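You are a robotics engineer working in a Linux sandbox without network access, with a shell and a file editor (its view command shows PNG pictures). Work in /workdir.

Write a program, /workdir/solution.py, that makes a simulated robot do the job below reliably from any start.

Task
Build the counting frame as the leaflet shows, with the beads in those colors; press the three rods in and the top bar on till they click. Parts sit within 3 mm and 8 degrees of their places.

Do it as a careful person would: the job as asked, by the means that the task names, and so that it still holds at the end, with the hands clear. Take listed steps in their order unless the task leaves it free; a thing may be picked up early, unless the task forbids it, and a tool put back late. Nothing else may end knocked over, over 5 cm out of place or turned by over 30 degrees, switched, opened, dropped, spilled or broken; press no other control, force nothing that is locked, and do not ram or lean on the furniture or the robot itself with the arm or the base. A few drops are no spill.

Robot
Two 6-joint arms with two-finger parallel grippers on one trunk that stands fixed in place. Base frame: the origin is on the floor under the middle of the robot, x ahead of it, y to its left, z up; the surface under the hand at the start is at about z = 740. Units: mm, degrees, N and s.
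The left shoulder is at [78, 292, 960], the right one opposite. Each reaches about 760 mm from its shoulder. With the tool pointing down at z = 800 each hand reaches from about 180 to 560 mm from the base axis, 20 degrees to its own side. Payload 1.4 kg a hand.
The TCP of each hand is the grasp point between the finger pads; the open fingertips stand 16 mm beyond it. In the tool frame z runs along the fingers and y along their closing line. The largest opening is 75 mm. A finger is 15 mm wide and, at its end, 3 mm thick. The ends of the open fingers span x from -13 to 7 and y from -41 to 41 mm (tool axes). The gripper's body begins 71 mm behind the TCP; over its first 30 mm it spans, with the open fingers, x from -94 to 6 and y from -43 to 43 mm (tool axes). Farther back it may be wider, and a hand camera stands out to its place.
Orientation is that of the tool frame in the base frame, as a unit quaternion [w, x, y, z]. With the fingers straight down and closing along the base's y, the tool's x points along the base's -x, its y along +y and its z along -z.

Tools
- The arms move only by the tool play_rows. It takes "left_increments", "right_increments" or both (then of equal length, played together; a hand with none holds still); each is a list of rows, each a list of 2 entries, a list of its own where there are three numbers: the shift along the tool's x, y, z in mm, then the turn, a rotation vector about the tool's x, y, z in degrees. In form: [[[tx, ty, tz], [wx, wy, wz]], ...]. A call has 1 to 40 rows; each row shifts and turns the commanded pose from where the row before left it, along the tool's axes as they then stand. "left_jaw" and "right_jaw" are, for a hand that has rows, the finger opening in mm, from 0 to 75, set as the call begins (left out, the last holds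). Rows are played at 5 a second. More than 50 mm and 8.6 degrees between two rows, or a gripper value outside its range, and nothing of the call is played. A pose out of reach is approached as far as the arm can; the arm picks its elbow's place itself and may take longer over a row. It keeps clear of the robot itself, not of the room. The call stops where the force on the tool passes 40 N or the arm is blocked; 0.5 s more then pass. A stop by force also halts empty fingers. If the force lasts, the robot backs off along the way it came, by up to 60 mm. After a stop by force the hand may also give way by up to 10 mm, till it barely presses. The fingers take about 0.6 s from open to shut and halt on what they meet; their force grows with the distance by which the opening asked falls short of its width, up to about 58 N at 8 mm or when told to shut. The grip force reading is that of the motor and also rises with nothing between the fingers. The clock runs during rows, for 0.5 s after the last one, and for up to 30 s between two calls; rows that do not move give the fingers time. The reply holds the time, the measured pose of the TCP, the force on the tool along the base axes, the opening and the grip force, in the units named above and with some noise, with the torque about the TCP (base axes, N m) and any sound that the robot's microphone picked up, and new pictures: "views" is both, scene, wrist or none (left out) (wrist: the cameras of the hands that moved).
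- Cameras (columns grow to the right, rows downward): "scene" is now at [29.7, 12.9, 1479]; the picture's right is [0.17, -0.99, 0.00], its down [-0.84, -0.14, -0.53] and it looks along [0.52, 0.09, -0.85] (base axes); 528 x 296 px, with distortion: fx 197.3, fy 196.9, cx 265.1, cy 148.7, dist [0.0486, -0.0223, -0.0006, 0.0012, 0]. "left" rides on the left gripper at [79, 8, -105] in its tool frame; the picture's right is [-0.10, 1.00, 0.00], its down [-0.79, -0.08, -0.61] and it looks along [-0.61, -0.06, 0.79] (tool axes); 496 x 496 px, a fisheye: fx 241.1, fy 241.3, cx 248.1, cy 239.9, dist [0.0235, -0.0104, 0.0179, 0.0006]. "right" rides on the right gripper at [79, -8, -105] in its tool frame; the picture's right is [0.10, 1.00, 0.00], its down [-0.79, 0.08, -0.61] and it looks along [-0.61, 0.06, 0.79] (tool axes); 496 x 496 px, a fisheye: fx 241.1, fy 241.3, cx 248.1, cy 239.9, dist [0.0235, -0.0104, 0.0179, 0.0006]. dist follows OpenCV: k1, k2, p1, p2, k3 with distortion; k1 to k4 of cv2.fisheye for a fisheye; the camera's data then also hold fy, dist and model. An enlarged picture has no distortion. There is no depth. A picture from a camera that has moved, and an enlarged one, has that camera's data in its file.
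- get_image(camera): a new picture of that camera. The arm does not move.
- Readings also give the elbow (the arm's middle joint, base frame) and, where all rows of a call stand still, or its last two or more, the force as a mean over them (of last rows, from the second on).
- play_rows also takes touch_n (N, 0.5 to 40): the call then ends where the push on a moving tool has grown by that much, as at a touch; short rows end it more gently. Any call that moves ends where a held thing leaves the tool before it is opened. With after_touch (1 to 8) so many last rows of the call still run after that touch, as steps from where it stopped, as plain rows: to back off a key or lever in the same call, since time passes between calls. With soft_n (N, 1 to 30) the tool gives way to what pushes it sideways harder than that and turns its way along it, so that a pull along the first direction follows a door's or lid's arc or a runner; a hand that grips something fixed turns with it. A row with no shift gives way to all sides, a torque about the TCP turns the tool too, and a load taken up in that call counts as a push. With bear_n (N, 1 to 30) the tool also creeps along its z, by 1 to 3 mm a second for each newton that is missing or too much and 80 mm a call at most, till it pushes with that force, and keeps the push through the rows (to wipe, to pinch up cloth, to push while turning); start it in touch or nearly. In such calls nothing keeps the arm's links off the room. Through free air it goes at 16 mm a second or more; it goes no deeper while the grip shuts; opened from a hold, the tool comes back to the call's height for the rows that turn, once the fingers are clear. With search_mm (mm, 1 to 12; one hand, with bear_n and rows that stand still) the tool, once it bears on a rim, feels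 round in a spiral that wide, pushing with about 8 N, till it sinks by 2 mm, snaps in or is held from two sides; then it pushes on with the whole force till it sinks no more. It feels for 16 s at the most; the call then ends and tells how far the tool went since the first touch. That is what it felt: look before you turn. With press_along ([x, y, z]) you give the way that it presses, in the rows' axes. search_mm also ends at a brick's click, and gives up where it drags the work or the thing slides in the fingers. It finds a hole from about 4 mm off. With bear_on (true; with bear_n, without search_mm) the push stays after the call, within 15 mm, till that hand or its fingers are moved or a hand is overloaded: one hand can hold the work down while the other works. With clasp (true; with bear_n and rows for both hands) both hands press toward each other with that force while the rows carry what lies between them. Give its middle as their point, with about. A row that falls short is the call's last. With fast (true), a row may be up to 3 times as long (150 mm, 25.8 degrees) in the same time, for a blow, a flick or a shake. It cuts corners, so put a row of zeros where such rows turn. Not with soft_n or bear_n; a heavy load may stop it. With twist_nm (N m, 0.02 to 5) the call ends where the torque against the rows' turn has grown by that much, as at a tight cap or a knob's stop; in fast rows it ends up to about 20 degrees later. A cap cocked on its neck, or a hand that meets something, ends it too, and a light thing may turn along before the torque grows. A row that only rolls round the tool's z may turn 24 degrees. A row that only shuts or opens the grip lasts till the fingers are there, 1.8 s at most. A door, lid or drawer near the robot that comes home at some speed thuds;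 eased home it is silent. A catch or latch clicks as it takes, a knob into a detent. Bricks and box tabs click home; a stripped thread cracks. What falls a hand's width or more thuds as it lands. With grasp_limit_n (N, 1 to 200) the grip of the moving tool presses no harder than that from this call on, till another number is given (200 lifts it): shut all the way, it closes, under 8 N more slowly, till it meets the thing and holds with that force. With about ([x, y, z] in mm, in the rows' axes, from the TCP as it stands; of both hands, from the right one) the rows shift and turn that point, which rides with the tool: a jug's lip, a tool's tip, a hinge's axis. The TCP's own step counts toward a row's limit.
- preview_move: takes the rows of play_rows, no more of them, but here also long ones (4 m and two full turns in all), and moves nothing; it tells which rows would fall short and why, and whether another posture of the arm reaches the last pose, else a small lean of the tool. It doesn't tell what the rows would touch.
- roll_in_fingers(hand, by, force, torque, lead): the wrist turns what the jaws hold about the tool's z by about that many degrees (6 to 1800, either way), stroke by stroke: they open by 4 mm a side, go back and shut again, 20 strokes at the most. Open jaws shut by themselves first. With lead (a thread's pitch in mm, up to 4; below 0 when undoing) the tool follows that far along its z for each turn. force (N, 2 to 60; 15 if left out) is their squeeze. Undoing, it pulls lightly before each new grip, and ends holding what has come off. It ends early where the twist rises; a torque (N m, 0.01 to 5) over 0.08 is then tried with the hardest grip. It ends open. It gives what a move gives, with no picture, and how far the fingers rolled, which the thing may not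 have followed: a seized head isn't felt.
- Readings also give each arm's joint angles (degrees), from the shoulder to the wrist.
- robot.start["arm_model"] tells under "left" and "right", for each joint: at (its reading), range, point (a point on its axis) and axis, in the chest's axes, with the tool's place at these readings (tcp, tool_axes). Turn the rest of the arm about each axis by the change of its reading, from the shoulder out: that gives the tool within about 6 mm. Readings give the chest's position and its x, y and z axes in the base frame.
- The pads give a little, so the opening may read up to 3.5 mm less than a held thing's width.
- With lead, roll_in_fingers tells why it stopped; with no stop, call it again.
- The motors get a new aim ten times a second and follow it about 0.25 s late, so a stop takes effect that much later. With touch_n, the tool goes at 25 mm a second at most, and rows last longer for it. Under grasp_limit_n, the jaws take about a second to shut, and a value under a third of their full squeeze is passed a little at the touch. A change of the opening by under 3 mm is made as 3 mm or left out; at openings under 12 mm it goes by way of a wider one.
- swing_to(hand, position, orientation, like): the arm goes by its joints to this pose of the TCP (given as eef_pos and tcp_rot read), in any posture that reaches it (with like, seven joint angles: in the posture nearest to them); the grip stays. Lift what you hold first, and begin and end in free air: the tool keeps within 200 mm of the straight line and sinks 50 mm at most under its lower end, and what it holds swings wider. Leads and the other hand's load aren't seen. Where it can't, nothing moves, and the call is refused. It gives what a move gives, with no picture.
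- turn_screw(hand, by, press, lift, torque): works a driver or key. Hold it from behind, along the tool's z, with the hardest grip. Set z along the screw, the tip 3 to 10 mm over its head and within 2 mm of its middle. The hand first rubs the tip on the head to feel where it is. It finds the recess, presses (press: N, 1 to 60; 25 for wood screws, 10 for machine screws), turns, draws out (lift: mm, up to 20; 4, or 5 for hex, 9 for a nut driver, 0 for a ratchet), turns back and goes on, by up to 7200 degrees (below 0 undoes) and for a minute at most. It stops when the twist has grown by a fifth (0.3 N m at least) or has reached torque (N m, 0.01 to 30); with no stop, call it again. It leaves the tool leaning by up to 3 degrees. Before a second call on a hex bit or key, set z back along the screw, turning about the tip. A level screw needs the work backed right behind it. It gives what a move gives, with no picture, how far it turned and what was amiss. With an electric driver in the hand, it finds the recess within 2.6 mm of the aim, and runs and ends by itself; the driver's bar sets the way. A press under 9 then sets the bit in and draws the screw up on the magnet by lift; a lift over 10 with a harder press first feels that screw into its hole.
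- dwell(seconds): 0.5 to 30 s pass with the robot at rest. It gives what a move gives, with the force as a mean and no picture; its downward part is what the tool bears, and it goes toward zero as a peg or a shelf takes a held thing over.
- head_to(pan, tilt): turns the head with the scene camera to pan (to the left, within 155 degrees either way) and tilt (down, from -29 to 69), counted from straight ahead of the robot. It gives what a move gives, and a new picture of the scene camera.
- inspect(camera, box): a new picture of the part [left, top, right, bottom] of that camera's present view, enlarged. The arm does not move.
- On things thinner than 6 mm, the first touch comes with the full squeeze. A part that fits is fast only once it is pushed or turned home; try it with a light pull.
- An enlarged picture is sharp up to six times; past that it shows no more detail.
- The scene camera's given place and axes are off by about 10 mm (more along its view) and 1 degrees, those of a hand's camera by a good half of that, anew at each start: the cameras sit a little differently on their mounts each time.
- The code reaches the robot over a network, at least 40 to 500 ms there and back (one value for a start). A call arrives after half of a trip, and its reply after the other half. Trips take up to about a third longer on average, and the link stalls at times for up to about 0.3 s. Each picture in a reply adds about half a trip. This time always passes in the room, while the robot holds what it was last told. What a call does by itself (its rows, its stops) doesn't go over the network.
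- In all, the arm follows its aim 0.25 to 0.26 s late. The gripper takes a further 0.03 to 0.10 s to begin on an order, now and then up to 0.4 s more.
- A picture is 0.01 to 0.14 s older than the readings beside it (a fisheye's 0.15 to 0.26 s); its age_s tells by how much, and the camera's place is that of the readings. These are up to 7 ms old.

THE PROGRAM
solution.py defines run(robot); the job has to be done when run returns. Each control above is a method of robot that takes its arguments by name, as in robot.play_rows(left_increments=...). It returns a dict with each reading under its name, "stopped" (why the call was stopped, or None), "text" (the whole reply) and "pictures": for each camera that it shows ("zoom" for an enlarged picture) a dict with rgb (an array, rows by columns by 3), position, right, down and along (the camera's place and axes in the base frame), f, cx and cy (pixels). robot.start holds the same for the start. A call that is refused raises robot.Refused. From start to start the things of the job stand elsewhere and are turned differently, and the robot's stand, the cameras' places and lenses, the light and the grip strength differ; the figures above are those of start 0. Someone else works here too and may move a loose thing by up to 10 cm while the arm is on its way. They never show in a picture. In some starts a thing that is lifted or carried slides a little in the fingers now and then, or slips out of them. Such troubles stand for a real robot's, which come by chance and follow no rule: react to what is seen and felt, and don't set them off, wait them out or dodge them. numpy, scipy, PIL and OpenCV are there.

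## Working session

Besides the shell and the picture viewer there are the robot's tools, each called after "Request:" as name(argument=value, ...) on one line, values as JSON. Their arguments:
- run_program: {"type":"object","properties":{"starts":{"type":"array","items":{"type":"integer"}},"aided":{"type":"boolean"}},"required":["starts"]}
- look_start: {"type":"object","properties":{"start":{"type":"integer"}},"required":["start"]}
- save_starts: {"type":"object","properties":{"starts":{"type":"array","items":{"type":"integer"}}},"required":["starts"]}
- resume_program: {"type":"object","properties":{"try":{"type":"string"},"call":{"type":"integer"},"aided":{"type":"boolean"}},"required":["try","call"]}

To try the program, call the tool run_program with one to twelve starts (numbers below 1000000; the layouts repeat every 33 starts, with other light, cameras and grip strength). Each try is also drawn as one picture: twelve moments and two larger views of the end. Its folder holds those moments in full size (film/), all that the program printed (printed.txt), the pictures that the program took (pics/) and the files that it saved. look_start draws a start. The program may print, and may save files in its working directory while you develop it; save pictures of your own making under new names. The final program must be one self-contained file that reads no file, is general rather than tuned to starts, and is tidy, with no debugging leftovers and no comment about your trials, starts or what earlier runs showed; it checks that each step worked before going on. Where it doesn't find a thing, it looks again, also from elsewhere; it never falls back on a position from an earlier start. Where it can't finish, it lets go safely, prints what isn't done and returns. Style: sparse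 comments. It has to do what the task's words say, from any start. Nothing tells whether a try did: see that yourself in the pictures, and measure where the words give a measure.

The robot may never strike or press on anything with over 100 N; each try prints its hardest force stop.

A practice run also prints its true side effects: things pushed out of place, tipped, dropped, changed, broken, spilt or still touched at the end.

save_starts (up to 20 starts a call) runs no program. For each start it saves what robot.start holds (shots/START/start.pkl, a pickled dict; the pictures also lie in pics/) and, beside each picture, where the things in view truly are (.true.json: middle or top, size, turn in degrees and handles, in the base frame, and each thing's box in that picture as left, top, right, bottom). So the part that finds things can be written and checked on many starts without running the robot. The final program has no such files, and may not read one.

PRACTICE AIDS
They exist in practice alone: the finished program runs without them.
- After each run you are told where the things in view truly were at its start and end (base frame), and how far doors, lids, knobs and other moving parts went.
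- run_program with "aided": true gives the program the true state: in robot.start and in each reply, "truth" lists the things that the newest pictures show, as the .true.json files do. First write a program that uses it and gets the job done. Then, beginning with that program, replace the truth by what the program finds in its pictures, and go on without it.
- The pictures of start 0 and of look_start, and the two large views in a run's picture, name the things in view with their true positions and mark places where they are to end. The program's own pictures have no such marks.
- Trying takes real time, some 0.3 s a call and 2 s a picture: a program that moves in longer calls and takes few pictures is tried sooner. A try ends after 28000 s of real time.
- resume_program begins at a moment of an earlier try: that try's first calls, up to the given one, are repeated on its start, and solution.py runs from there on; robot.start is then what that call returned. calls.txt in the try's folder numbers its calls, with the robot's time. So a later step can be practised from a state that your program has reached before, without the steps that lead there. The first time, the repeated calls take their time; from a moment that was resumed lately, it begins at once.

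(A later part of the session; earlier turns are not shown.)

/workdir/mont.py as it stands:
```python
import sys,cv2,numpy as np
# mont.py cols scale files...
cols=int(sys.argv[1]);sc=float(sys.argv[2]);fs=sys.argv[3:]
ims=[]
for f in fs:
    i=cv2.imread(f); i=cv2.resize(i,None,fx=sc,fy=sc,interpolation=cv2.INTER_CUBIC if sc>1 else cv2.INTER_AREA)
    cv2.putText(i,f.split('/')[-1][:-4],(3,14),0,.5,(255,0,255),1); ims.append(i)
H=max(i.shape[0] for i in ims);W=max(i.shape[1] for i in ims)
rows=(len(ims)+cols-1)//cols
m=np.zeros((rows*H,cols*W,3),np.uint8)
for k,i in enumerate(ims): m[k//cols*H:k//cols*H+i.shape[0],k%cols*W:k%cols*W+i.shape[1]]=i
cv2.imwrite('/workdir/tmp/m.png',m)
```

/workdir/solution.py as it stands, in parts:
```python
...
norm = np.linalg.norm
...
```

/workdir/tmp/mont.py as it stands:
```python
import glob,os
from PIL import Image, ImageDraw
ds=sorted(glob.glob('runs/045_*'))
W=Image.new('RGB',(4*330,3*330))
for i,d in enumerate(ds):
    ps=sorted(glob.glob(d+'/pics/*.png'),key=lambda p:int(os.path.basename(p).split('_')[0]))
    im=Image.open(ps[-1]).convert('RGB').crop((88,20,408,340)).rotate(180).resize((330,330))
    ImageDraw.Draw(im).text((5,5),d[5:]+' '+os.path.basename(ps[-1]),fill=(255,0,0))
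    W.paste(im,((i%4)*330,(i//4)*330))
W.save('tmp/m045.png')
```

View /workdir/tmp/m.png

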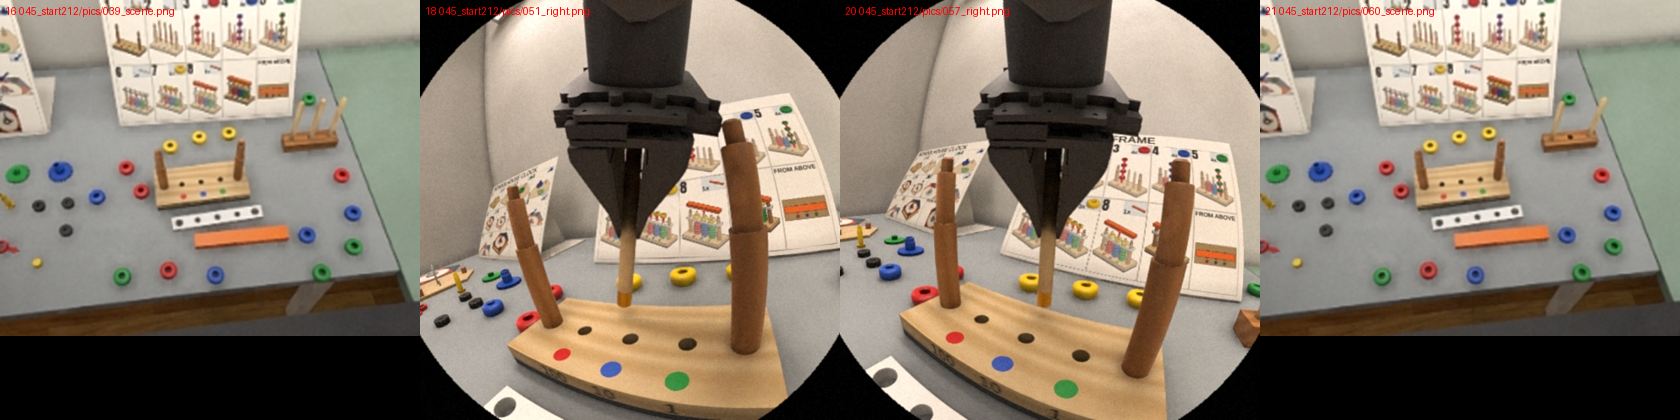

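Request:
run_program(starts=[214,215,216,217,218,219,220,221,222,223,224,225])

```text
start 214: the program ran to its end; ended at 988 s after 485 calls; force stops 0; side effects: none; picture: runs/046_start214/film.png
truly, at the start (base frame, mm): counting frame foot middle [470.0, -50.0, 816.0], turned -90.0 degrees; red bead middle [583.0, 192.0, 748.0], turned 2.0 degrees; red bead middle [446.0, 148.0, 748.0], turned 157.0 degrees; red bead middle [401.0, -209.0, 748.0], turned -126.0 degrees; red bead middle [567.0, 68.0, 748.0], turned -65.0 degrees; blue bead middle [389.0, 215.0, 748.0], turned 64.0 degrees; blue bead middle [575.0, -135.0, 748.0], turned -66.0 degrees; blue bead middle [240.0, 140.0, 748.0], turned 164.0 degrees; blue bead middle [289.0, 304.0, 748.0], turned -107.0 degrees; green bead middle [478.0, -295.0, 748.0], turned 179.0 degrees; green bead middle [338.0, -182.0, 748.0], turned -101.0 degrees; green bead middle [244.0, -272.0, 748.0], turned 98.0 degrees; green bead middle [579.0, -42.0, 748.0], turned 105.0 degrees; yellow bead middle [239.0, -170.0, 748.0], turned -123.0 degrees; yellow bead middle [250.0, 16.0, 748.0], turned 111.0 degrees; yellow bead middle [323.0, 161.0, 748.0], turned 117.0 degrees
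truly, at the end (base frame, mm): counting frame foot middle [469.0, -50.0, 816.0], turned -90.0 degrees; red bead middle [469.0, -8.0, 804.0], turned -74.0 degrees; red bead middle [469.0, -8.0, 788.0], turned 90.0 degrees; red bead middle [469.0, -8.0, 772.0], turned -30.0 degrees; red bead middle [470.0, -8.0, 820.0], turned -107.0 degrees; blue bead middle [469.0, -50.0, 804.0], turned 33.0 degrees; blue bead middle [470.0, -51.0, 788.0], turned -11.0 degrees; blue bead middle [469.0, -50.0, 772.0], turned 159.0 degrees; blue bead middle [469.0, -50.0, 820.0], turned -171.0 degrees; green bead middle [469.0, -92.0, 788.0], turned -98.0 degrees; green bead middle [469.0, -92.0, 772.0], turned -55.0 degrees; green bead middle [469.0, -93.0, 804.0], turned -132.0 degrees; green bead middle [469.0, -93.0, 820.0], turned 128.0 degrees; yellow bead middle [470.0, -93.0, 860.0], turned -97.0 degrees; yellow bead middle [470.0, -50.0, 860.0], turned 80.0 degrees; yellow bead middle [469.0, -9.0, 860.0], turned 124.0 degrees
Held up, as the green part is not where it was.
The counting frame is built.

start 215: the program ran to its end; ended at 979 s after 499 calls; force stops 0; side effects: none; picture: runs/046_start215/film.png
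truly, at the start (base frame, mm): counting frame foot middle [550.0, -50.0, 816.0], turned 91.0 degrees; red bead middle [407.0, 150.0, 748.0], turned -138.0 degrees; red bead middle [636.0, 223.0, 748.0], turned 174.0 degrees; red bead middle [468.0, -291.0, 748.0], turned -97.0 degrees; red bead middle [376.0, -227.0, 748.0], turned -154.0 degrees; blue bead middle [540.0, 144.0, 748.0], turned -171.0 degrees; blue bead middle [448.0, -220.0, 748.0], turned -19.0 degrees; blue bead middle [474.0, 117.0, 748.0], turned 136.0 degrees; blue bead middle [411.0, 78.0, 748.0], turned -108.0 degrees; green bead middle [551.0, -272.0, 748.0], turned -46.0 degrees; green bead middle [693.0, -278.0, 748.0], turned -54.0 degrees; green bead middle [680.0, -173.0, 748.0], turned 131.0 degrees; green bead middle [555.0, 234.0, 748.0], turned -118.0 degrees; yellow bead middle [658.0, -22.0, 748.0], turned -48.0 degrees; yellow bead middle [343.0, 142.0, 748.0], turned -43.0 degrees; yellow bead middle [665.0, 121.0, 748.0], turned 58.0 degrees
truly, at the end (base frame, mm): counting frame foot middle [550.0, -50.0, 816.0], turned 91.0 degrees; red bead middle [551.0, -92.0, 804.0], turned 169.0 degrees; red bead middle [551.0, -92.0, 820.0], turned 116.0 degrees; red bead middle [552.0, -92.0, 772.0], turned -114.0 degrees; red bead middle [551.0, -92.0, 788.0], turned -95.0 degrees; blue bead middle [550.0, -50.0, 820.0], turned -165.0 degrees; blue bead middle [549.0, -50.0, 772.0], turned -32.0 degrees; blue bead middle [550.0, -50.0, 804.0], turned 95.0 degrees; blue bead middle [550.0, -50.0, 788.0], turned -168.0 degrees; green bead middle [550.0, -8.0, 788.0], turned -35.0 degrees; green bead middle [549.0, -8.0, 804.0], turned -36.0 degrees; green bead middle [548.0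, -8.0, 820.0], turned -167.0 degrees; green bead middle [549.0, -9.0, 772.0], turned -99.0 degrees; yellow bead middle [550.0, -50.0, 860.0], turned -4.0 degrees; yellow bead middle [551.0, -92.0, 860.0], turned -41.0 degrees; yellow bead middle [549.0, -8.0, 860.0], turned 4.0 degrees
Held up, as the fingers missed the blue part.
The counting frame is built.

start 216: the program ran to its end; ended at 980 s after 466 calls; force stops 0; side effects: none; picture: runs/046_start216/film.png
truly, at the start (base frame, mm): counting frame foot middle [459.0, 15.0, 816.0], turned -93.0 degrees; red bead middle [384.0, 178.0, 748.0], turned 93.0 degrees; red bead middle [454.0, 201.0, 748.0], turned 173.0 degrees; red bead middle [431.0, -160.0, 748.0], turned 18.0 degrees; red bead middle [277.0, 283.0, 748.0], turned 118.0 degrees; blue bead middle [534.0, 179.0, 748.0], turned 109.0 degrees; blue bead middle [344.0, -238.0, 748.0], turned 172.0 degrees; blue bead middle [252.0, -25.0, 748.0], turned 94.0 degrees; blue bead middle [252.0, 380.0, 748.0], turned 3.0 degrees; green bead middle [550.0, -95.0, 748.0], turned 17.0 degrees; green bead middle [555.0, -21.0, 748.0], turned -92.0 degrees; green bead middle [586.0, -213.0, 748.0], turned 157.0 degrees; green bead middle [280.0, 129.0, 748.0], turned -75.0 degrees; yellow bead middle [314.0, -165.0, 748.0], turned 3.0 degrees; yellow bead middle [351.0, 247.0, 748.0], turned -128.0 degrees; yellow bead middle [502.0, 265.0, 748.0], turned -2.0 degrees
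truly, at the end (base frame, mm): counting frame foot middle [459.0, 15.0, 816.0], turned -93.0 degrees; red bead middle [461.0, 56.0, 788.0], turned -5.0 degrees; red bead middle [461.0, 57.0, 772.0], turned 96.0 degrees; red bead middle [460.0, 56.0, 804.0], turned 70.0 degrees; red bead middle [461.0, 56.0, 820.0], turned 115.0 degrees; blue bead middle [459.0, 15.0, 804.0], turned 43.0 degrees; blue bead middle [458.0, 15.0, 772.0], turned -125.0 degrees; blue bead middle [459.0, 15.0, 788.0], turned 105.0 degrees; blue bead middle [458.0, 15.0, 820.0], turned 66.0 degrees; green bead middle [457.0, -27.0, 788.0], turned 58.0 degrees; green bead middle [457.0, -27.0, 820.0], turned -49.0 degrees; green bead middle [457.0, -27.0, 804.0], turned -132.0 degrees; green bead middle [457.0, -27.0, 772.0], turned -53.0 degrees; yellow bead middle [459.0, 15.0, 860.0], turned 16.0 degrees; yellow bead middle [457.0, -28.0, 860.0], turned -125.0 degrees; yellow bead middle [460.0, 57.0, 860.0], turned -60.0 degrees
The counting frame is built.

start 217: the program ran to its end; ended at 931 s after 478 calls; force stops 0; side effects: none; picture: runs/046_start217/film.png
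truly, at the start (base frame, mm): counting frame foot middle [456.0, -145.0, 816.0], turned -94.0 degrees; red bead middle [549.0, -227.0, 748.0], turned 16.0 degrees; red bead middle [250.0, 181.0, 748.0], turned -45.0 degrees; red bead middle [600.0, -383.0, 748.0], turned -166.0 degrees; red bead middle [398.0, -2.0, 748.0], turned -128.0 degrees; blue bead middle [314.0, 56.0, 748.0], turned 31.0 degrees; blue bead middle [248.0, -294.0, 748.0], turned 163.0 degrees; blue bead middle [398.0, 127.0, 748.0], turned -75.0 degrees; blue bead middle [509.0, 75.0, 748.0], turned -22.0 degrees; green bead middle [323.0, -309.0, 748.0], turned -10.0 degrees; green bead middle [253.0, -370.0, 748.0], turned -79.0 degrees; green bead middle [238.0, -204.0, 748.0], turned -100.0 degrees; green bead middle [249.0, -76.0, 748.0], turned -163.0 degrees; yellow bead middle [411.0, -357.0, 748.0], turned -7.0 degrees; yellow bead middle [619.0, 111.0, 748.0], turned 6.0 degrees; yellow bead middle [573.0, -118.0, 748.0], turned -41.0 degrees
truly, at the end (base frame, mm): counting frame foot middle [456.0, -145.0, 816.0], turned -94.0 degrees; red bead middle [459.0, -103.0, 804.0], turned 74.0 degrees; red bead middle [459.0, -103.0, 788.0], turned -37.0 degrees; red bead middle [459.0, -103.0, 820.0], turned -86.0 degrees; red bead middle [459.0, -103.0, 772.0], turned -79.0 degrees; blue bead middle [455.0, -145.0, 772.0], turned 63.0 degrees; blue bead middle [455.0, -145.0, 820.0], turned 174.0 degrees; blue bead middle [456.0, -144.0, 788.0], turned -58.0 degrees; blue bead middle [456.0, -144.0, 804.0], turned 18.0 degrees; green bead middle [452.0, -187.0, 772.0], turned 79.0 degrees; green bead middle [452.0, -187.0, 804.0], turned 74.0 degrees; green bead middle [452.0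, -187.0, 820.0], turned -80.0 degrees; green bead middle [452.0, -186.0, 788.0], turned -154.0 degrees; yellow bead middle [459.0, -103.0, 860.0], turned 44.0 degrees; yellow bead middle [456.0, -145.0, 860.0], turned -43.0 degrees; yellow bead middle [452.0, -186.0, 860.0], turned -51.0 degrees
The counting frame is built.

start 218: the program ran to its end; ended at 968 s after 501 calls; force stops 0; side effects: none; picture: runs/046_start218/film.png
truly, at the start (base frame, mm): counting frame foot middle [507.0, -69.0, 816.0], turned -84.0 degrees; red bead middle [655.0, 184.0, 748.0], turned -100.0 degrees; red bead middle [453.0, 120.0, 748.0], turned 125.0 degrees; red bead middle [617.0, -83.0, 748.0], turned -14.0 degrees; red bead middle [468.0, 188.0, 748.0], turned 116.0 degrees; blue bead middle [317.0, 73.0, 748.0], turned 114.0 degrees; blue bead middle [295.0, -197.0, 748.0], turned -12.0 degrees; blue bead middle [324.0, 8.0, 748.0], turned 160.0 degrees; blue bead middle [307.0, -112.0, 748.0], turned 72.0 degrees; green bead middle [515.0, -274.0, 748.0], turned 155.0 degrees; green bead middle [450.0, -216.0, 748.0], turned -92.0 degrees; green bead middle [592.0, 73.0, 748.0], turned -106.0 degrees; green bead middle [301.0, 167.0, 748.0], turned 71.0 degrees; yellow bead middle [449.0, -342.0, 748.0], turned -155.0 degrees; yellow bead middle [609.0, 7.0, 748.0], turned 97.0 degrees; yellow bead middle [399.0, 250.0, 748.0], turned -105.0 degrees
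truly, at the end (base frame, mm): counting frame foot middle [506.0, -69.0, 816.0], turned -84.0 degrees; red bead middle [501.0, -27.0, 804.0], turned -168.0 degrees; red bead middle [502.0, -27.0, 772.0], turned 61.0 degrees; red bead middle [501.0, -27.0, 820.0], turned 7.0 degrees; red bead middle [501.0, -27.0, 788.0], turned 48.0 degrees; blue bead middle [506.0, -69.0, 772.0], turned 128.0 degrees; blue bead middle [506.0, -69.0, 820.0], turned -12.0 degrees; blue bead middle [506.0, -69.0, 788.0], turned -158.0 degrees; blue bead middle [506.0, -69.0, 804.0], turned 112.0 degrees; green bead middle [510.0, -111.0, 772.0], turned -123.0 degrees; green bead middle [511.0, -111.0, 804.0], turned 21.0 degrees; green bead middle [511.0, -111.0, 820.0], turned -134.0 degrees; green bead middle [511.0, -111.0, 788.0], turned 93.0 degrees; yellow bead middle [502.0, -27.0, 860.0], turned -101.0 degrees; yellow bead middle [510.0, -111.0, 860.0], turned 59.0 degrees; yellow bead middle [507.0, -70.0, 860.0], turned 177.0 degrees
Held up, as the yellow part is not where it was.
The counting frame is built.

start 219: the program ran to its end; ended at 1131 s after 518 calls; force stops 0; side effects: none; picture: runs/046_start219/film.png
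truly, at the start (base frame, mm): counting frame foot middle [561.0, -62.0, 816.0], turned -94.0 degrees; red bead middle [561.0, 157.0, 748.0], turned -58.0 degrees; red bead middle [453.0, 106.0, 748.0], turned 40.0 degrees; red bead middle [350.0, -143.0, 748.0], turned 3.0 degrees; red bead middle [374.0, -204.0, 748.0], turned 75.0 degrees; blue bead middle [402.0, 200.0, 748.0], turned -68.0 degrees; blue bead middle [681.0, -150.0, 748.0], turned -48.0 degrees; blue bead middle [644.0, 184.0, 748.0], turned 52.0 degrees; blue bead middle [346.0, -11.0, 748.0], turned 155.0 degrees; green bead middle [686.0, -24.0, 748.0], turned 87.0 degrees; green bead middle [688.0, -261.0, 748.0], turned 150.0 degrees; green bead middle [562.0, -242.0, 748.0], turned 106.0 degrees; green bead middle [353.0, 77.0, 748.0], turned -83.0 degrees; yellow bead middle [484.0, -278.0, 748.0], turned -114.0 degrees; yellow bead middle [363.0, 256.0, 748.0], turned -86.0 degrees; yellow bead middle [490.0, 165.0, 748.0], turned 6.0 degrees
truly, at the end (base frame, mm): counting frame foot middle [561.0, -62.0, 816.0], turned -94.0 degrees; red bead middle [564.0, -21.0, 820.0], turned -49.0 degrees; red bead middle [564.0, -21.0, 788.0], turned 4.0 degrees; red bead middle [564.0, -21.0, 772.0], turned 64.0 degrees; red bead middle [564.0, -20.0, 804.0], turned 135.0 degrees; blue bead middle [561.0, -62.0, 788.0], turned -138.0 degrees; blue bead middle [561.0, -62.0, 820.0], turned -77.0 degrees; blue bead middle [561.0, -62.0, 804.0], turned 63.0 degrees; blue bead middle [561.0, -62.0, 772.0], turned 109.0 degrees; green bead middle [558.0, -104.0, 804.0], turned 71.0 degrees; green bead middle [558.0, -104.0, 820.0], turned 131.0 degrees; green bead middle [558.0, -104.0,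 772.0], turned -172.0 degrees; green bead middle [558.0, -104.0, 788.0], turned -48.0 degrees; yellow bead middle [564.0, -21.0, 860.0], turned -75.0 degrees; yellow bead middle [558.0, -104.0, 860.0], turned -77.0 degrees; yellow bead middle [561.0, -62.0, 860.0], turned 15.0 degrees
Held up, as the beam part is not where it was.
The counting frame is built.

start 220: the program ran to its end; ended at 928 s after 470 calls; force stops 0; side effects: none; picture: runs/046_start220/film.png
truly, at the start (base frame, mm): counting frame foot middle [496.0, -112.0, 816.0], turned -93.0 degrees; red bead middle [553.0, 187.0, 748.0], turned 2.0 degrees; red bead middle [604.0, -142.0, 748.0], turned 15.0 degrees; red bead middle [359.0, -309.0, 748.0], turned 175.0 degrees; red bead middle [359.0, 18.0, 748.0], turned 89.0 degrees; blue bead middle [614.0, 96.0, 748.0], turned -140.0 degrees; blue bead middle [316.0, -249.0, 748.0], turned 174.0 degrees; blue bead middle [367.0, 165.0, 748.0], turned 35.0 degrees; blue bead middle [510.0, 56.0, 748.0], turned 16.0 degrees; green bead middle [470.0, 130.0, 748.0], turned -54.0 degrees; green bead middle [438.0, -348.0, 748.0], turned 100.0 degrees; green bead middle [483.0, -274.0, 748.0], turned 129.0 degrees; green bead middle [591.0, -62.0, 748.0], turned 150.0 degrees; yellow bead middle [644.0, -258.0, 748.0], turned -180.0 degrees; yellow bead middle [333.0, 93.0, 748.0], turned -155.0 degrees; yellow bead middle [302.0, 241.0, 748.0], turned 152.0 degrees
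truly, at the end (base frame, mm): counting frame foot middle [496.0, -112.0, 816.0], turned -93.0 degrees; red bead middle [497.0, -70.0, 820.0], turned -53.0 degrees; red bead middle [498.0, -70.0, 804.0], turned 38.0 degrees; red bead middle [498.0, -70.0, 788.0], turned -92.0 degrees; red bead middle [498.0, -70.0, 772.0], turned 121.0 degrees; blue bead middle [495.0, -112.0, 820.0], turned -118.0 degrees; blue bead middle [495.0, -112.0, 772.0], turned -136.0 degrees; blue bead middle [495.0, -112.0, 788.0], turned 58.0 degrees; blue bead middle [495.0, -112.0, 804.0], turned 58.0 degrees; green bead middle [494.0, -154.0, 804.0], turned -11.0 degrees; green bead middle [494.0, -154.0, 772.0], turned -166.0 degrees; green bead middle [493.0, -154.0, 788.0], turned -138.0 degrees; green bead middle [494.0, -154.0, 820.0], turned 159.0 degrees; yellow bead middle [495.0, -112.0, 860.0], turned -138.0 degrees; yellow bead middle [499.0, -70.0, 860.0], turned -164.0 degrees; yellow bead middle [493.0, -154.0, 860.0], turned 152.0 degrees
Held up, as the blue part is not where it was.
The counting frame is built.

start 221: the program ran to its end; ended at 998 s after 503 calls; force stops 0; side effects: none; picture: runs/046_start221/film.png
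truly, at the start (base frame, mm): counting frame foot middle [499.0, -126.0, 816.0], turned -92.0 degrees; red bead middle [339.0, 86.0, 748.0], turned -161.0 degrees; red bead middle [442.0, 62.0, 748.0], turned -46.0 degrees; red bead middle [384.0, -327.0, 748.0], turned -138.0 degrees; red bead middle [308.0, 13.0, 748.0], turned -22.0 degrees; blue bead middle [282.0, 107.0, 748.0], turned -2.0 degrees; blue bead middle [455.0, -345.0, 748.0], turned 139.0 degrees; blue bead middle [582.0, -49.0, 748.0], turned -82.0 degrees; blue bead middle [250.0, -45.0, 748.0], turned -4.0 degrees; green bead middle [252.0, -294.0, 748.0], turned -53.0 degrees; green bead middle [367.0, -396.0, 748.0], turned 162.0 degrees; green bead middle [590.0, -183.0, 748.0], turned 132.0 degrees; green bead middle [247.0, -225.0, 748.0], turned 14.0 degrees; yellow bead middle [587.0, -258.0, 748.0], turned 52.0 degrees; yellow bead middle [568.0, 65.0, 748.0], turned 121.0 degrees; yellow bead middle [273.0, 174.0, 748.0], turned -108.0 degrees
truly, at the end (base frame, mm): counting frame foot middle [498.0, -126.0, 816.0], turned -92.0 degrees; red bead middle [500.0, -84.0, 820.0], turned -114.0 degrees; red bead middle [499.0, -84.0, 804.0], turned -12.0 degrees; red bead middle [499.0, -84.0, 788.0], turned -47.0 degrees; red bead middle [500.0, -84.0, 772.0], turned 11.0 degrees; blue bead middle [498.0, -126.0, 804.0], turned 10.0 degrees; blue bead middle [498.0, -126.0, 772.0], turned -139.0 degrees; blue bead middle [497.0, -126.0, 788.0], turned -87.0 degrees; blue bead middle [498.0, -126.0, 820.0], turned -5.0 degrees; green bead middle [496.0, -167.0, 820.0], turned -42.0 degrees; green bead middle [496.0, -167.0, 772.0], turned -96.0 degrees; green bead middle [496.0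, -167.0, 788.0], turned 174.0 degrees; green bead middle [496.0, -167.0, 804.0], turned -132.0 degrees; yellow bead middle [498.0, -126.0, 860.0], turned 104.0 degrees; yellow bead middle [496.0, -168.0, 860.0], turned 83.0 degrees; yellow bead middle [500.0, -84.0, 860.0], turned -124.0 degrees
The counting frame is built.

start 222: the program ran to its end; ended at 934 s after 464 calls; force stops 0; side effects: none; picture: runs/046_start222/film.png
truly, at the start (base frame, mm): counting frame foot middle [463.0, 2.0, 816.0], turned -84.0 degrees; red bead middle [580.0, 168.0, 748.0], turned 106.0 degrees; red bead middle [507.0, 289.0, 748.0], turned -120.0 degrees; red bead middle [404.0, -196.0, 748.0], turned 174.0 degrees; red bead middle [462.0, 161.0, 748.0], turned 32.0 degrees; blue bead middle [241.0, 299.0, 748.0], turned 121.0 degrees; blue bead middle [315.0, -172.0, 748.0], turned 146.0 degrees; blue bead middle [303.0, 319.0, 748.0], turned 94.0 degrees; blue bead middle [383.0, 230.0, 748.0], turned -152.0 degrees; green bead middle [251.0, 110.0, 748.0], turned 94.0 degrees; green bead middle [289.0, -103.0, 748.0], turned 38.0 degrees; green bead middle [593.0, -111.0, 748.0], turned -98.0 degrees; green bead middle [367.0, -100.0, 748.0], turned 144.0 degrees; yellow bead middle [610.0, -254.0, 748.0], turned -5.0 degrees; yellow bead middle [249.0, 180.0, 748.0], turned -154.0 degrees; yellow bead middle [402.0, 155.0, 748.0], turned 170.0 degrees
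truly, at the end (base frame, mm): counting frame foot middle [463.0, 2.0, 816.0], turned -85.0 degrees; red bead middle [459.0, 44.0, 788.0], turned 28.0 degrees; red bead middle [459.0, 45.0, 804.0], turned 131.0 degrees; red bead middle [459.0, 45.0, 820.0], turned -125.0 degrees; red bead middle [459.0, 44.0, 772.0], turned -46.0 degrees; blue bead middle [463.0, 3.0, 820.0], turned 39.0 degrees; blue bead middle [463.0, 2.0, 788.0], turned 121.0 degrees; blue bead middle [463.0, 3.0, 804.0], turned 101.0 degrees; blue bead middle [463.0, 2.0, 772.0], turned 150.0 degrees; green bead middle [467.0, -40.0, 772.0], turned 124.0 degrees; green bead middle [466.0, -39.0, 804.0], turned 69.0 degrees; green bead middle [466.0, -40.0, 820.0], turned -30.0 degrees; green bead middle [467.0, -39.0, 788.0], turned -124.0 degrees; yellow bead middle [460.0, 44.0, 860.0], turned 45.0 degrees; yellow bead middle [463.0, 2.0, 860.0], turned -174.0 degrees; yellow bead middle [467.0, -40.0, 860.0], turned 140.0 degrees
The counting frame is built.

start 223: the program ran to its end; ended at 1032 s after 468 calls; force stops 0; side effects: none; picture: runs/046_start223/film.png
truly, at the start (base frame, mm): counting frame foot middle [521.0, -56.0, 816.0], turned -104.0 degrees; red bead middle [401.0, 94.0, 748.0], turned 104.0 degrees; red bead middle [640.0, 106.0, 748.0], turned 79.0 degrees; red bead middle [350.0, -310.0, 748.0], turned 10.0 degrees; red bead middle [336.0, 299.0, 748.0], turned 94.0 degrees; blue bead middle [349.0, 240.0, 748.0], turned 98.0 degrees; blue bead middle [433.0, -209.0, 748.0], turned 158.0 degrees; blue bead middle [348.0, 153.0, 748.0], turned 103.0 degrees; blue bead middle [501.0, 167.0, 748.0], turned 152.0 degrees; green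 bead middle [637.0, -113.0, 748.0], turned 61.0 degrees; green bead middle [341.0, -230.0, 748.0], turned 64.0 degrees; green bead middle [303.0, -16.0, 748.0], turned 22.0 degrees; green bead middle [641.0, -15.0, 748.0], turned 125.0 degrees; yellow bead middle [435.0, -274.0, 748.0], turned 18.0 degrees; yellow bead middle [449.0, 239.0, 748.0], turned 22.0 degrees; yellow bead middle [460.0, 93.0, 748.0], turned 112.0 degrees
truly, at the end (base frame, mm): counting frame foot middle [521.0, -56.0, 816.0], turned -104.0 degrees; red bead middle [530.0, -16.0, 772.0], turned 145.0 degrees; red bead middle [531.0, -15.0, 804.0], turned 93.0 degrees; red bead middle [531.0, -15.0, 788.0], turned 2.0 degrees; red bead middle [530.0, -15.0, 820.0], turned 85.0 degrees; blue bead middle [521.0, -55.0, 804.0], turned 109.0 degrees; blue bead middle [521.0, -56.0, 788.0], turned -138.0 degrees; blue bead middle [521.0, -56.0, 772.0], turned 132.0 degrees; blue bead middle [520.0, -56.0, 820.0], turned 152.0 degrees; green bead middle [510.0, -96.0, 804.0], turned 109.0 degrees; green bead middle [511.0, -96.0, 788.0], turned 92.0 degrees; green bead middle [511.0, -97.0, 772.0], turned 52.0 degrees; green bead middle [511.0, -97.0, 820.0], turned 136.0 degrees; yellow bead middle [530.0, -16.0, 860.0], turned 49.0 degrees; yellow bead middle [511.0, -97.0, 860.0], turned -37.0 degrees; yellow bead middle [521.0, -56.0, 860.0], turned 102.0 degrees
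The counting frame is built.

start 224: the program ran to its end; ended at 968 s after 472 calls; force stops 0; side effects: none; picture: runs/046_start224/film.png
truly, at the start (base frame, mm): counting frame foot middle [562.0, -22.0, 816.0], turned 165.0 degrees; red bead middle [550.0, 113.0, 748.0], turned -178.0 degrees; red bead middle [581.0, 177.0, 748.0], turned -47.0 degrees; red bead middle [506.0, -263.0, 748.0], turned 13.0 degrees; red bead middle [303.0, -29.0, 748.0], turned 96.0 degrees; blue bead middle [678.0, 290.0, 748.0], turned -77.0 degrees; blue bead middle [436.0, -260.0, 748.0], turned 174.0 degrees; blue bead middle [609.0, 118.0, 748.0], turned 7.0 degrees; blue bead middle [312.0, 268.0, 748.0], turned -142.0 degrees; green bead middle [399.0, -204.0, 748.0], turned -86.0 degrees; green bead middle [291.0, -161.0, 748.0], turned 98.0 degrees; green bead middle [641.0, -239.0, 748.0], turned -124.0 degrees; green bead middle [508.0, -138.0, 748.0], turned -121.0 degrees; yellow bead middle [338.0, -244.0, 748.0], turned -133.0 degrees; yellow bead middle [465.0, 216.0, 748.0], turned 86.0 degrees; yellow bead middle [428.0, 138.0, 748.0], turned 176.0 degrees
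truly, at the end (base frame, mm): counting frame foot middle [562.0, -24.0, 816.0], turned 166.0 degrees; red bead middle [603.0, -34.0, 788.0], turned -132.0 degrees; red bead middle [603.0, -34.0, 820.0], turned -36.0 degrees; red bead middle [603.0, -34.0, 772.0], turned 64.0 degrees; red bead middle [604.0, -35.0, 804.0], turned 117.0 degrees; blue bead middle [563.0, -25.0, 788.0], turned -96.0 degrees; blue bead middle [562.0, -24.0, 820.0], turned 167.0 degrees; blue bead middle [563.0, -25.0, 772.0], turned 7.0 degrees; blue bead middle [563.0, -24.0, 804.0], turned 146.0 degrees; green bead middle [522.0, -14.0, 788.0], turned -46.0 degrees; green bead middle [521.0, -15.0, 772.0], turned 151.0 degrees; green bead middle [521.0, -14.0, 820.0], turned -143.0 degrees; green bead middle [521.0, -14.0, 804.0], turned -156.0 degrees; yellow bead middle [522.0, -15.0, 860.0], turned -94.0 degrees; yellow bead middle [562.0, -25.0, 860.0], turned 80.0 degrees; yellow bead middle [603.0, -34.0, 860.0], turned 145.0 degrees
The counting frame is built.

start 225: the program ran to its end; ended at 1029 s after 479 calls; force stops 0; side effects: none; picture: runs/046_start225/film.png
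truly, at the start (base frame, mm): counting frame foot middle [552.0, 32.0, 816.0], turned 166.0 degrees; red bead middle [295.0, 89.0, 748.0], turned 43.0 degrees; red bead middle [296.0, 286.0, 748.0], turned -121.0 degrees; red bead middle [420.0, -237.0, 748.0], turned 165.0 degrees; red bead middle [395.0, 245.0, 748.0], turned -173.0 degrees; blue bead middle [534.0, 135.0, 748.0], turned 100.0 degrees; blue bead middle [363.0, -223.0, 748.0], turned 103.0 degrees; blue bead middle [302.0, 221.0, 748.0], turned 76.0 degrees; blue bead middle [641.0, 188.0, 748.0], turned 123.0 degrees; green bead middle [300.0, -187.0, 748.0], turned 61.0 degrees; green bead middle [297.0, -269.0, 748.0], turned -19.0 degrees; green bead middle [546.0, -344.0, 748.0], turned 124.0 degrees; green bead middle [288.0, -8.0, 748.0], turned -135.0 degrees; yellow bead middle [493.0, -277.0, 748.0], turned 137.0 degrees; yellow bead middle [287.0, -88.0, 748.0], turned 64.0 degrees; yellow bead middle [377.0, 168.0, 748.0], turned -174.0 degrees
truly, at the end (base frame, mm): counting frame foot middle [553.0, 29.0, 816.0], turned 167.0 degrees; red bead middle [594.0, 19.0, 788.0], turned 40.0 degrees; red bead middle [594.0, 20.0, 772.0], turned -137.0 degrees; red bead middle [593.0, 20.0, 820.0], turned 173.0 degrees; red bead middle [594.0, 20.0, 804.0], turned 119.0 degrees; blue bead middle [552.0, 29.0, 772.0], turned 110.0 degrees; blue bead middle [553.0, 29.0, 804.0], turned 143.0 degrees; blue bead middle [552.0, 30.0, 820.0], turned 77.0 degrees; blue bead middle [553.0, 29.0, 788.0], turned 108.0 degrees; green bead middle [511.0, 39.0, 788.0], turned 113.0 degrees; green bead middle [512.0, 38.0, 804.0], turned 33.0 degrees; green bead middle [512.0, 39.0, 820.0],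 turned 115.0 degrees; green bead middle [511.0, 39.0, 772.0], turned -90.0 degrees; yellow bead middle [511.0, 40.0, 860.0], turned 138.0 degrees; yellow bead middle [594.0, 20.0, 860.0], turned 85.0 degrees; yellow bead middle [553.0, 29.0, 860.0], turned 167.0 degrees
The counting frame is built.
```

```bash
cd /workdir; sed -i 's/045/046/g' tmp/mont.py; python3 tmp/mont.py; md5sum solution.py tmp/final_045.py runs/046_start225/solution.py; cat runs/04[56]_*/printed.txt | sort | uniq -c
python3 - <<'E'
import numpy as np
cases={224:((562,-24,166),{-1:[(603,-34),(604,-35)],0:[(563,-25),(562,-24)],1:[(522,-14),(521,-15),(522,-15)]}),
225:((553,29,167),{-1:[(594,19),(593,20)],0:[(552,29),(552,30)],1:[(511,39),(512,38),(511,40)]}),
215:((550,-50,91),{-1:[(551,-92),(552,-92)],0:[(549,-50)],1:[(550,-8),(548,-8),(549,-9)]})}
for n,((x,y,a),cols) in cases.items():
    u=np.array([np.cos(np.radians(a)),np.sin(np.radians(a))])
    print(n,round(max(np.linalg.norm(np.array(p)-(x,y)-42*c*u) for c,ps in cols.items() for p in ps),1))
E
```

```text
47c628a56a8192d12335014bcaf0ec0f  solution.py
47c628a56a8192d12335014bcaf0ec0f  tmp/final_045.py
47c628a56a8192d12335014bcaf0ec0f  runs/046_start225/solution.py
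      1 Held up, as the beam part is not where it was.
      1 Held up, as the blue part is not where it was.
      1 Held up, as the fingers missed the blue part.
      1 Held up, as the fingers missed the yellow part.
      1 Held up, as the foot part is not where it was.
      3 Held up, as the green part is not where it was.
      1 Held up, as the yellow part is not where it was.
     24 The counting frame is built.
224 1.5
225 1.9
215 1.3
```

View /workdir/tmp/m046.png

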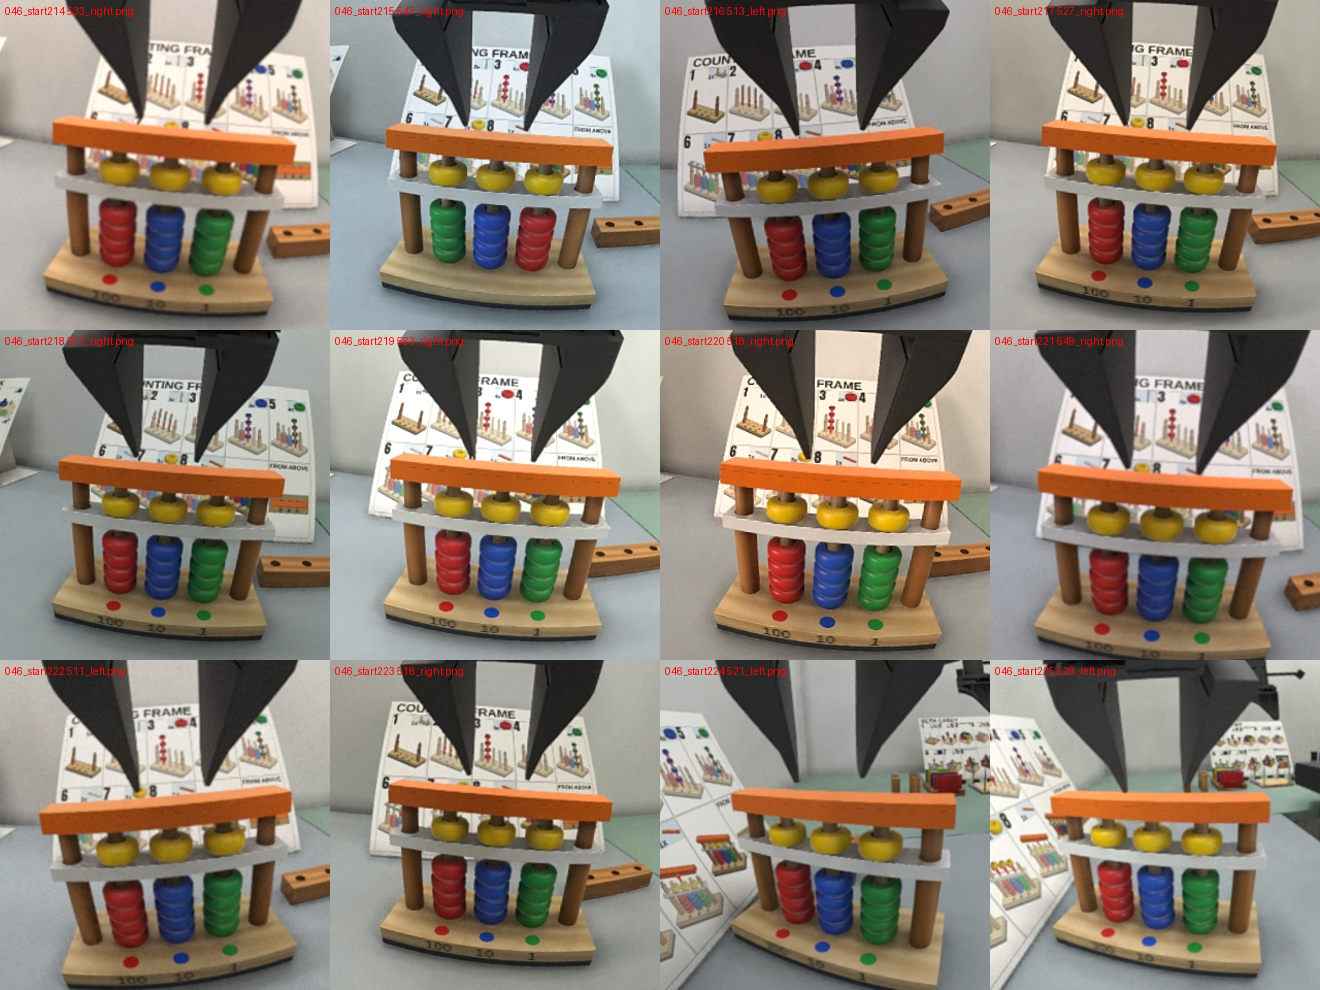

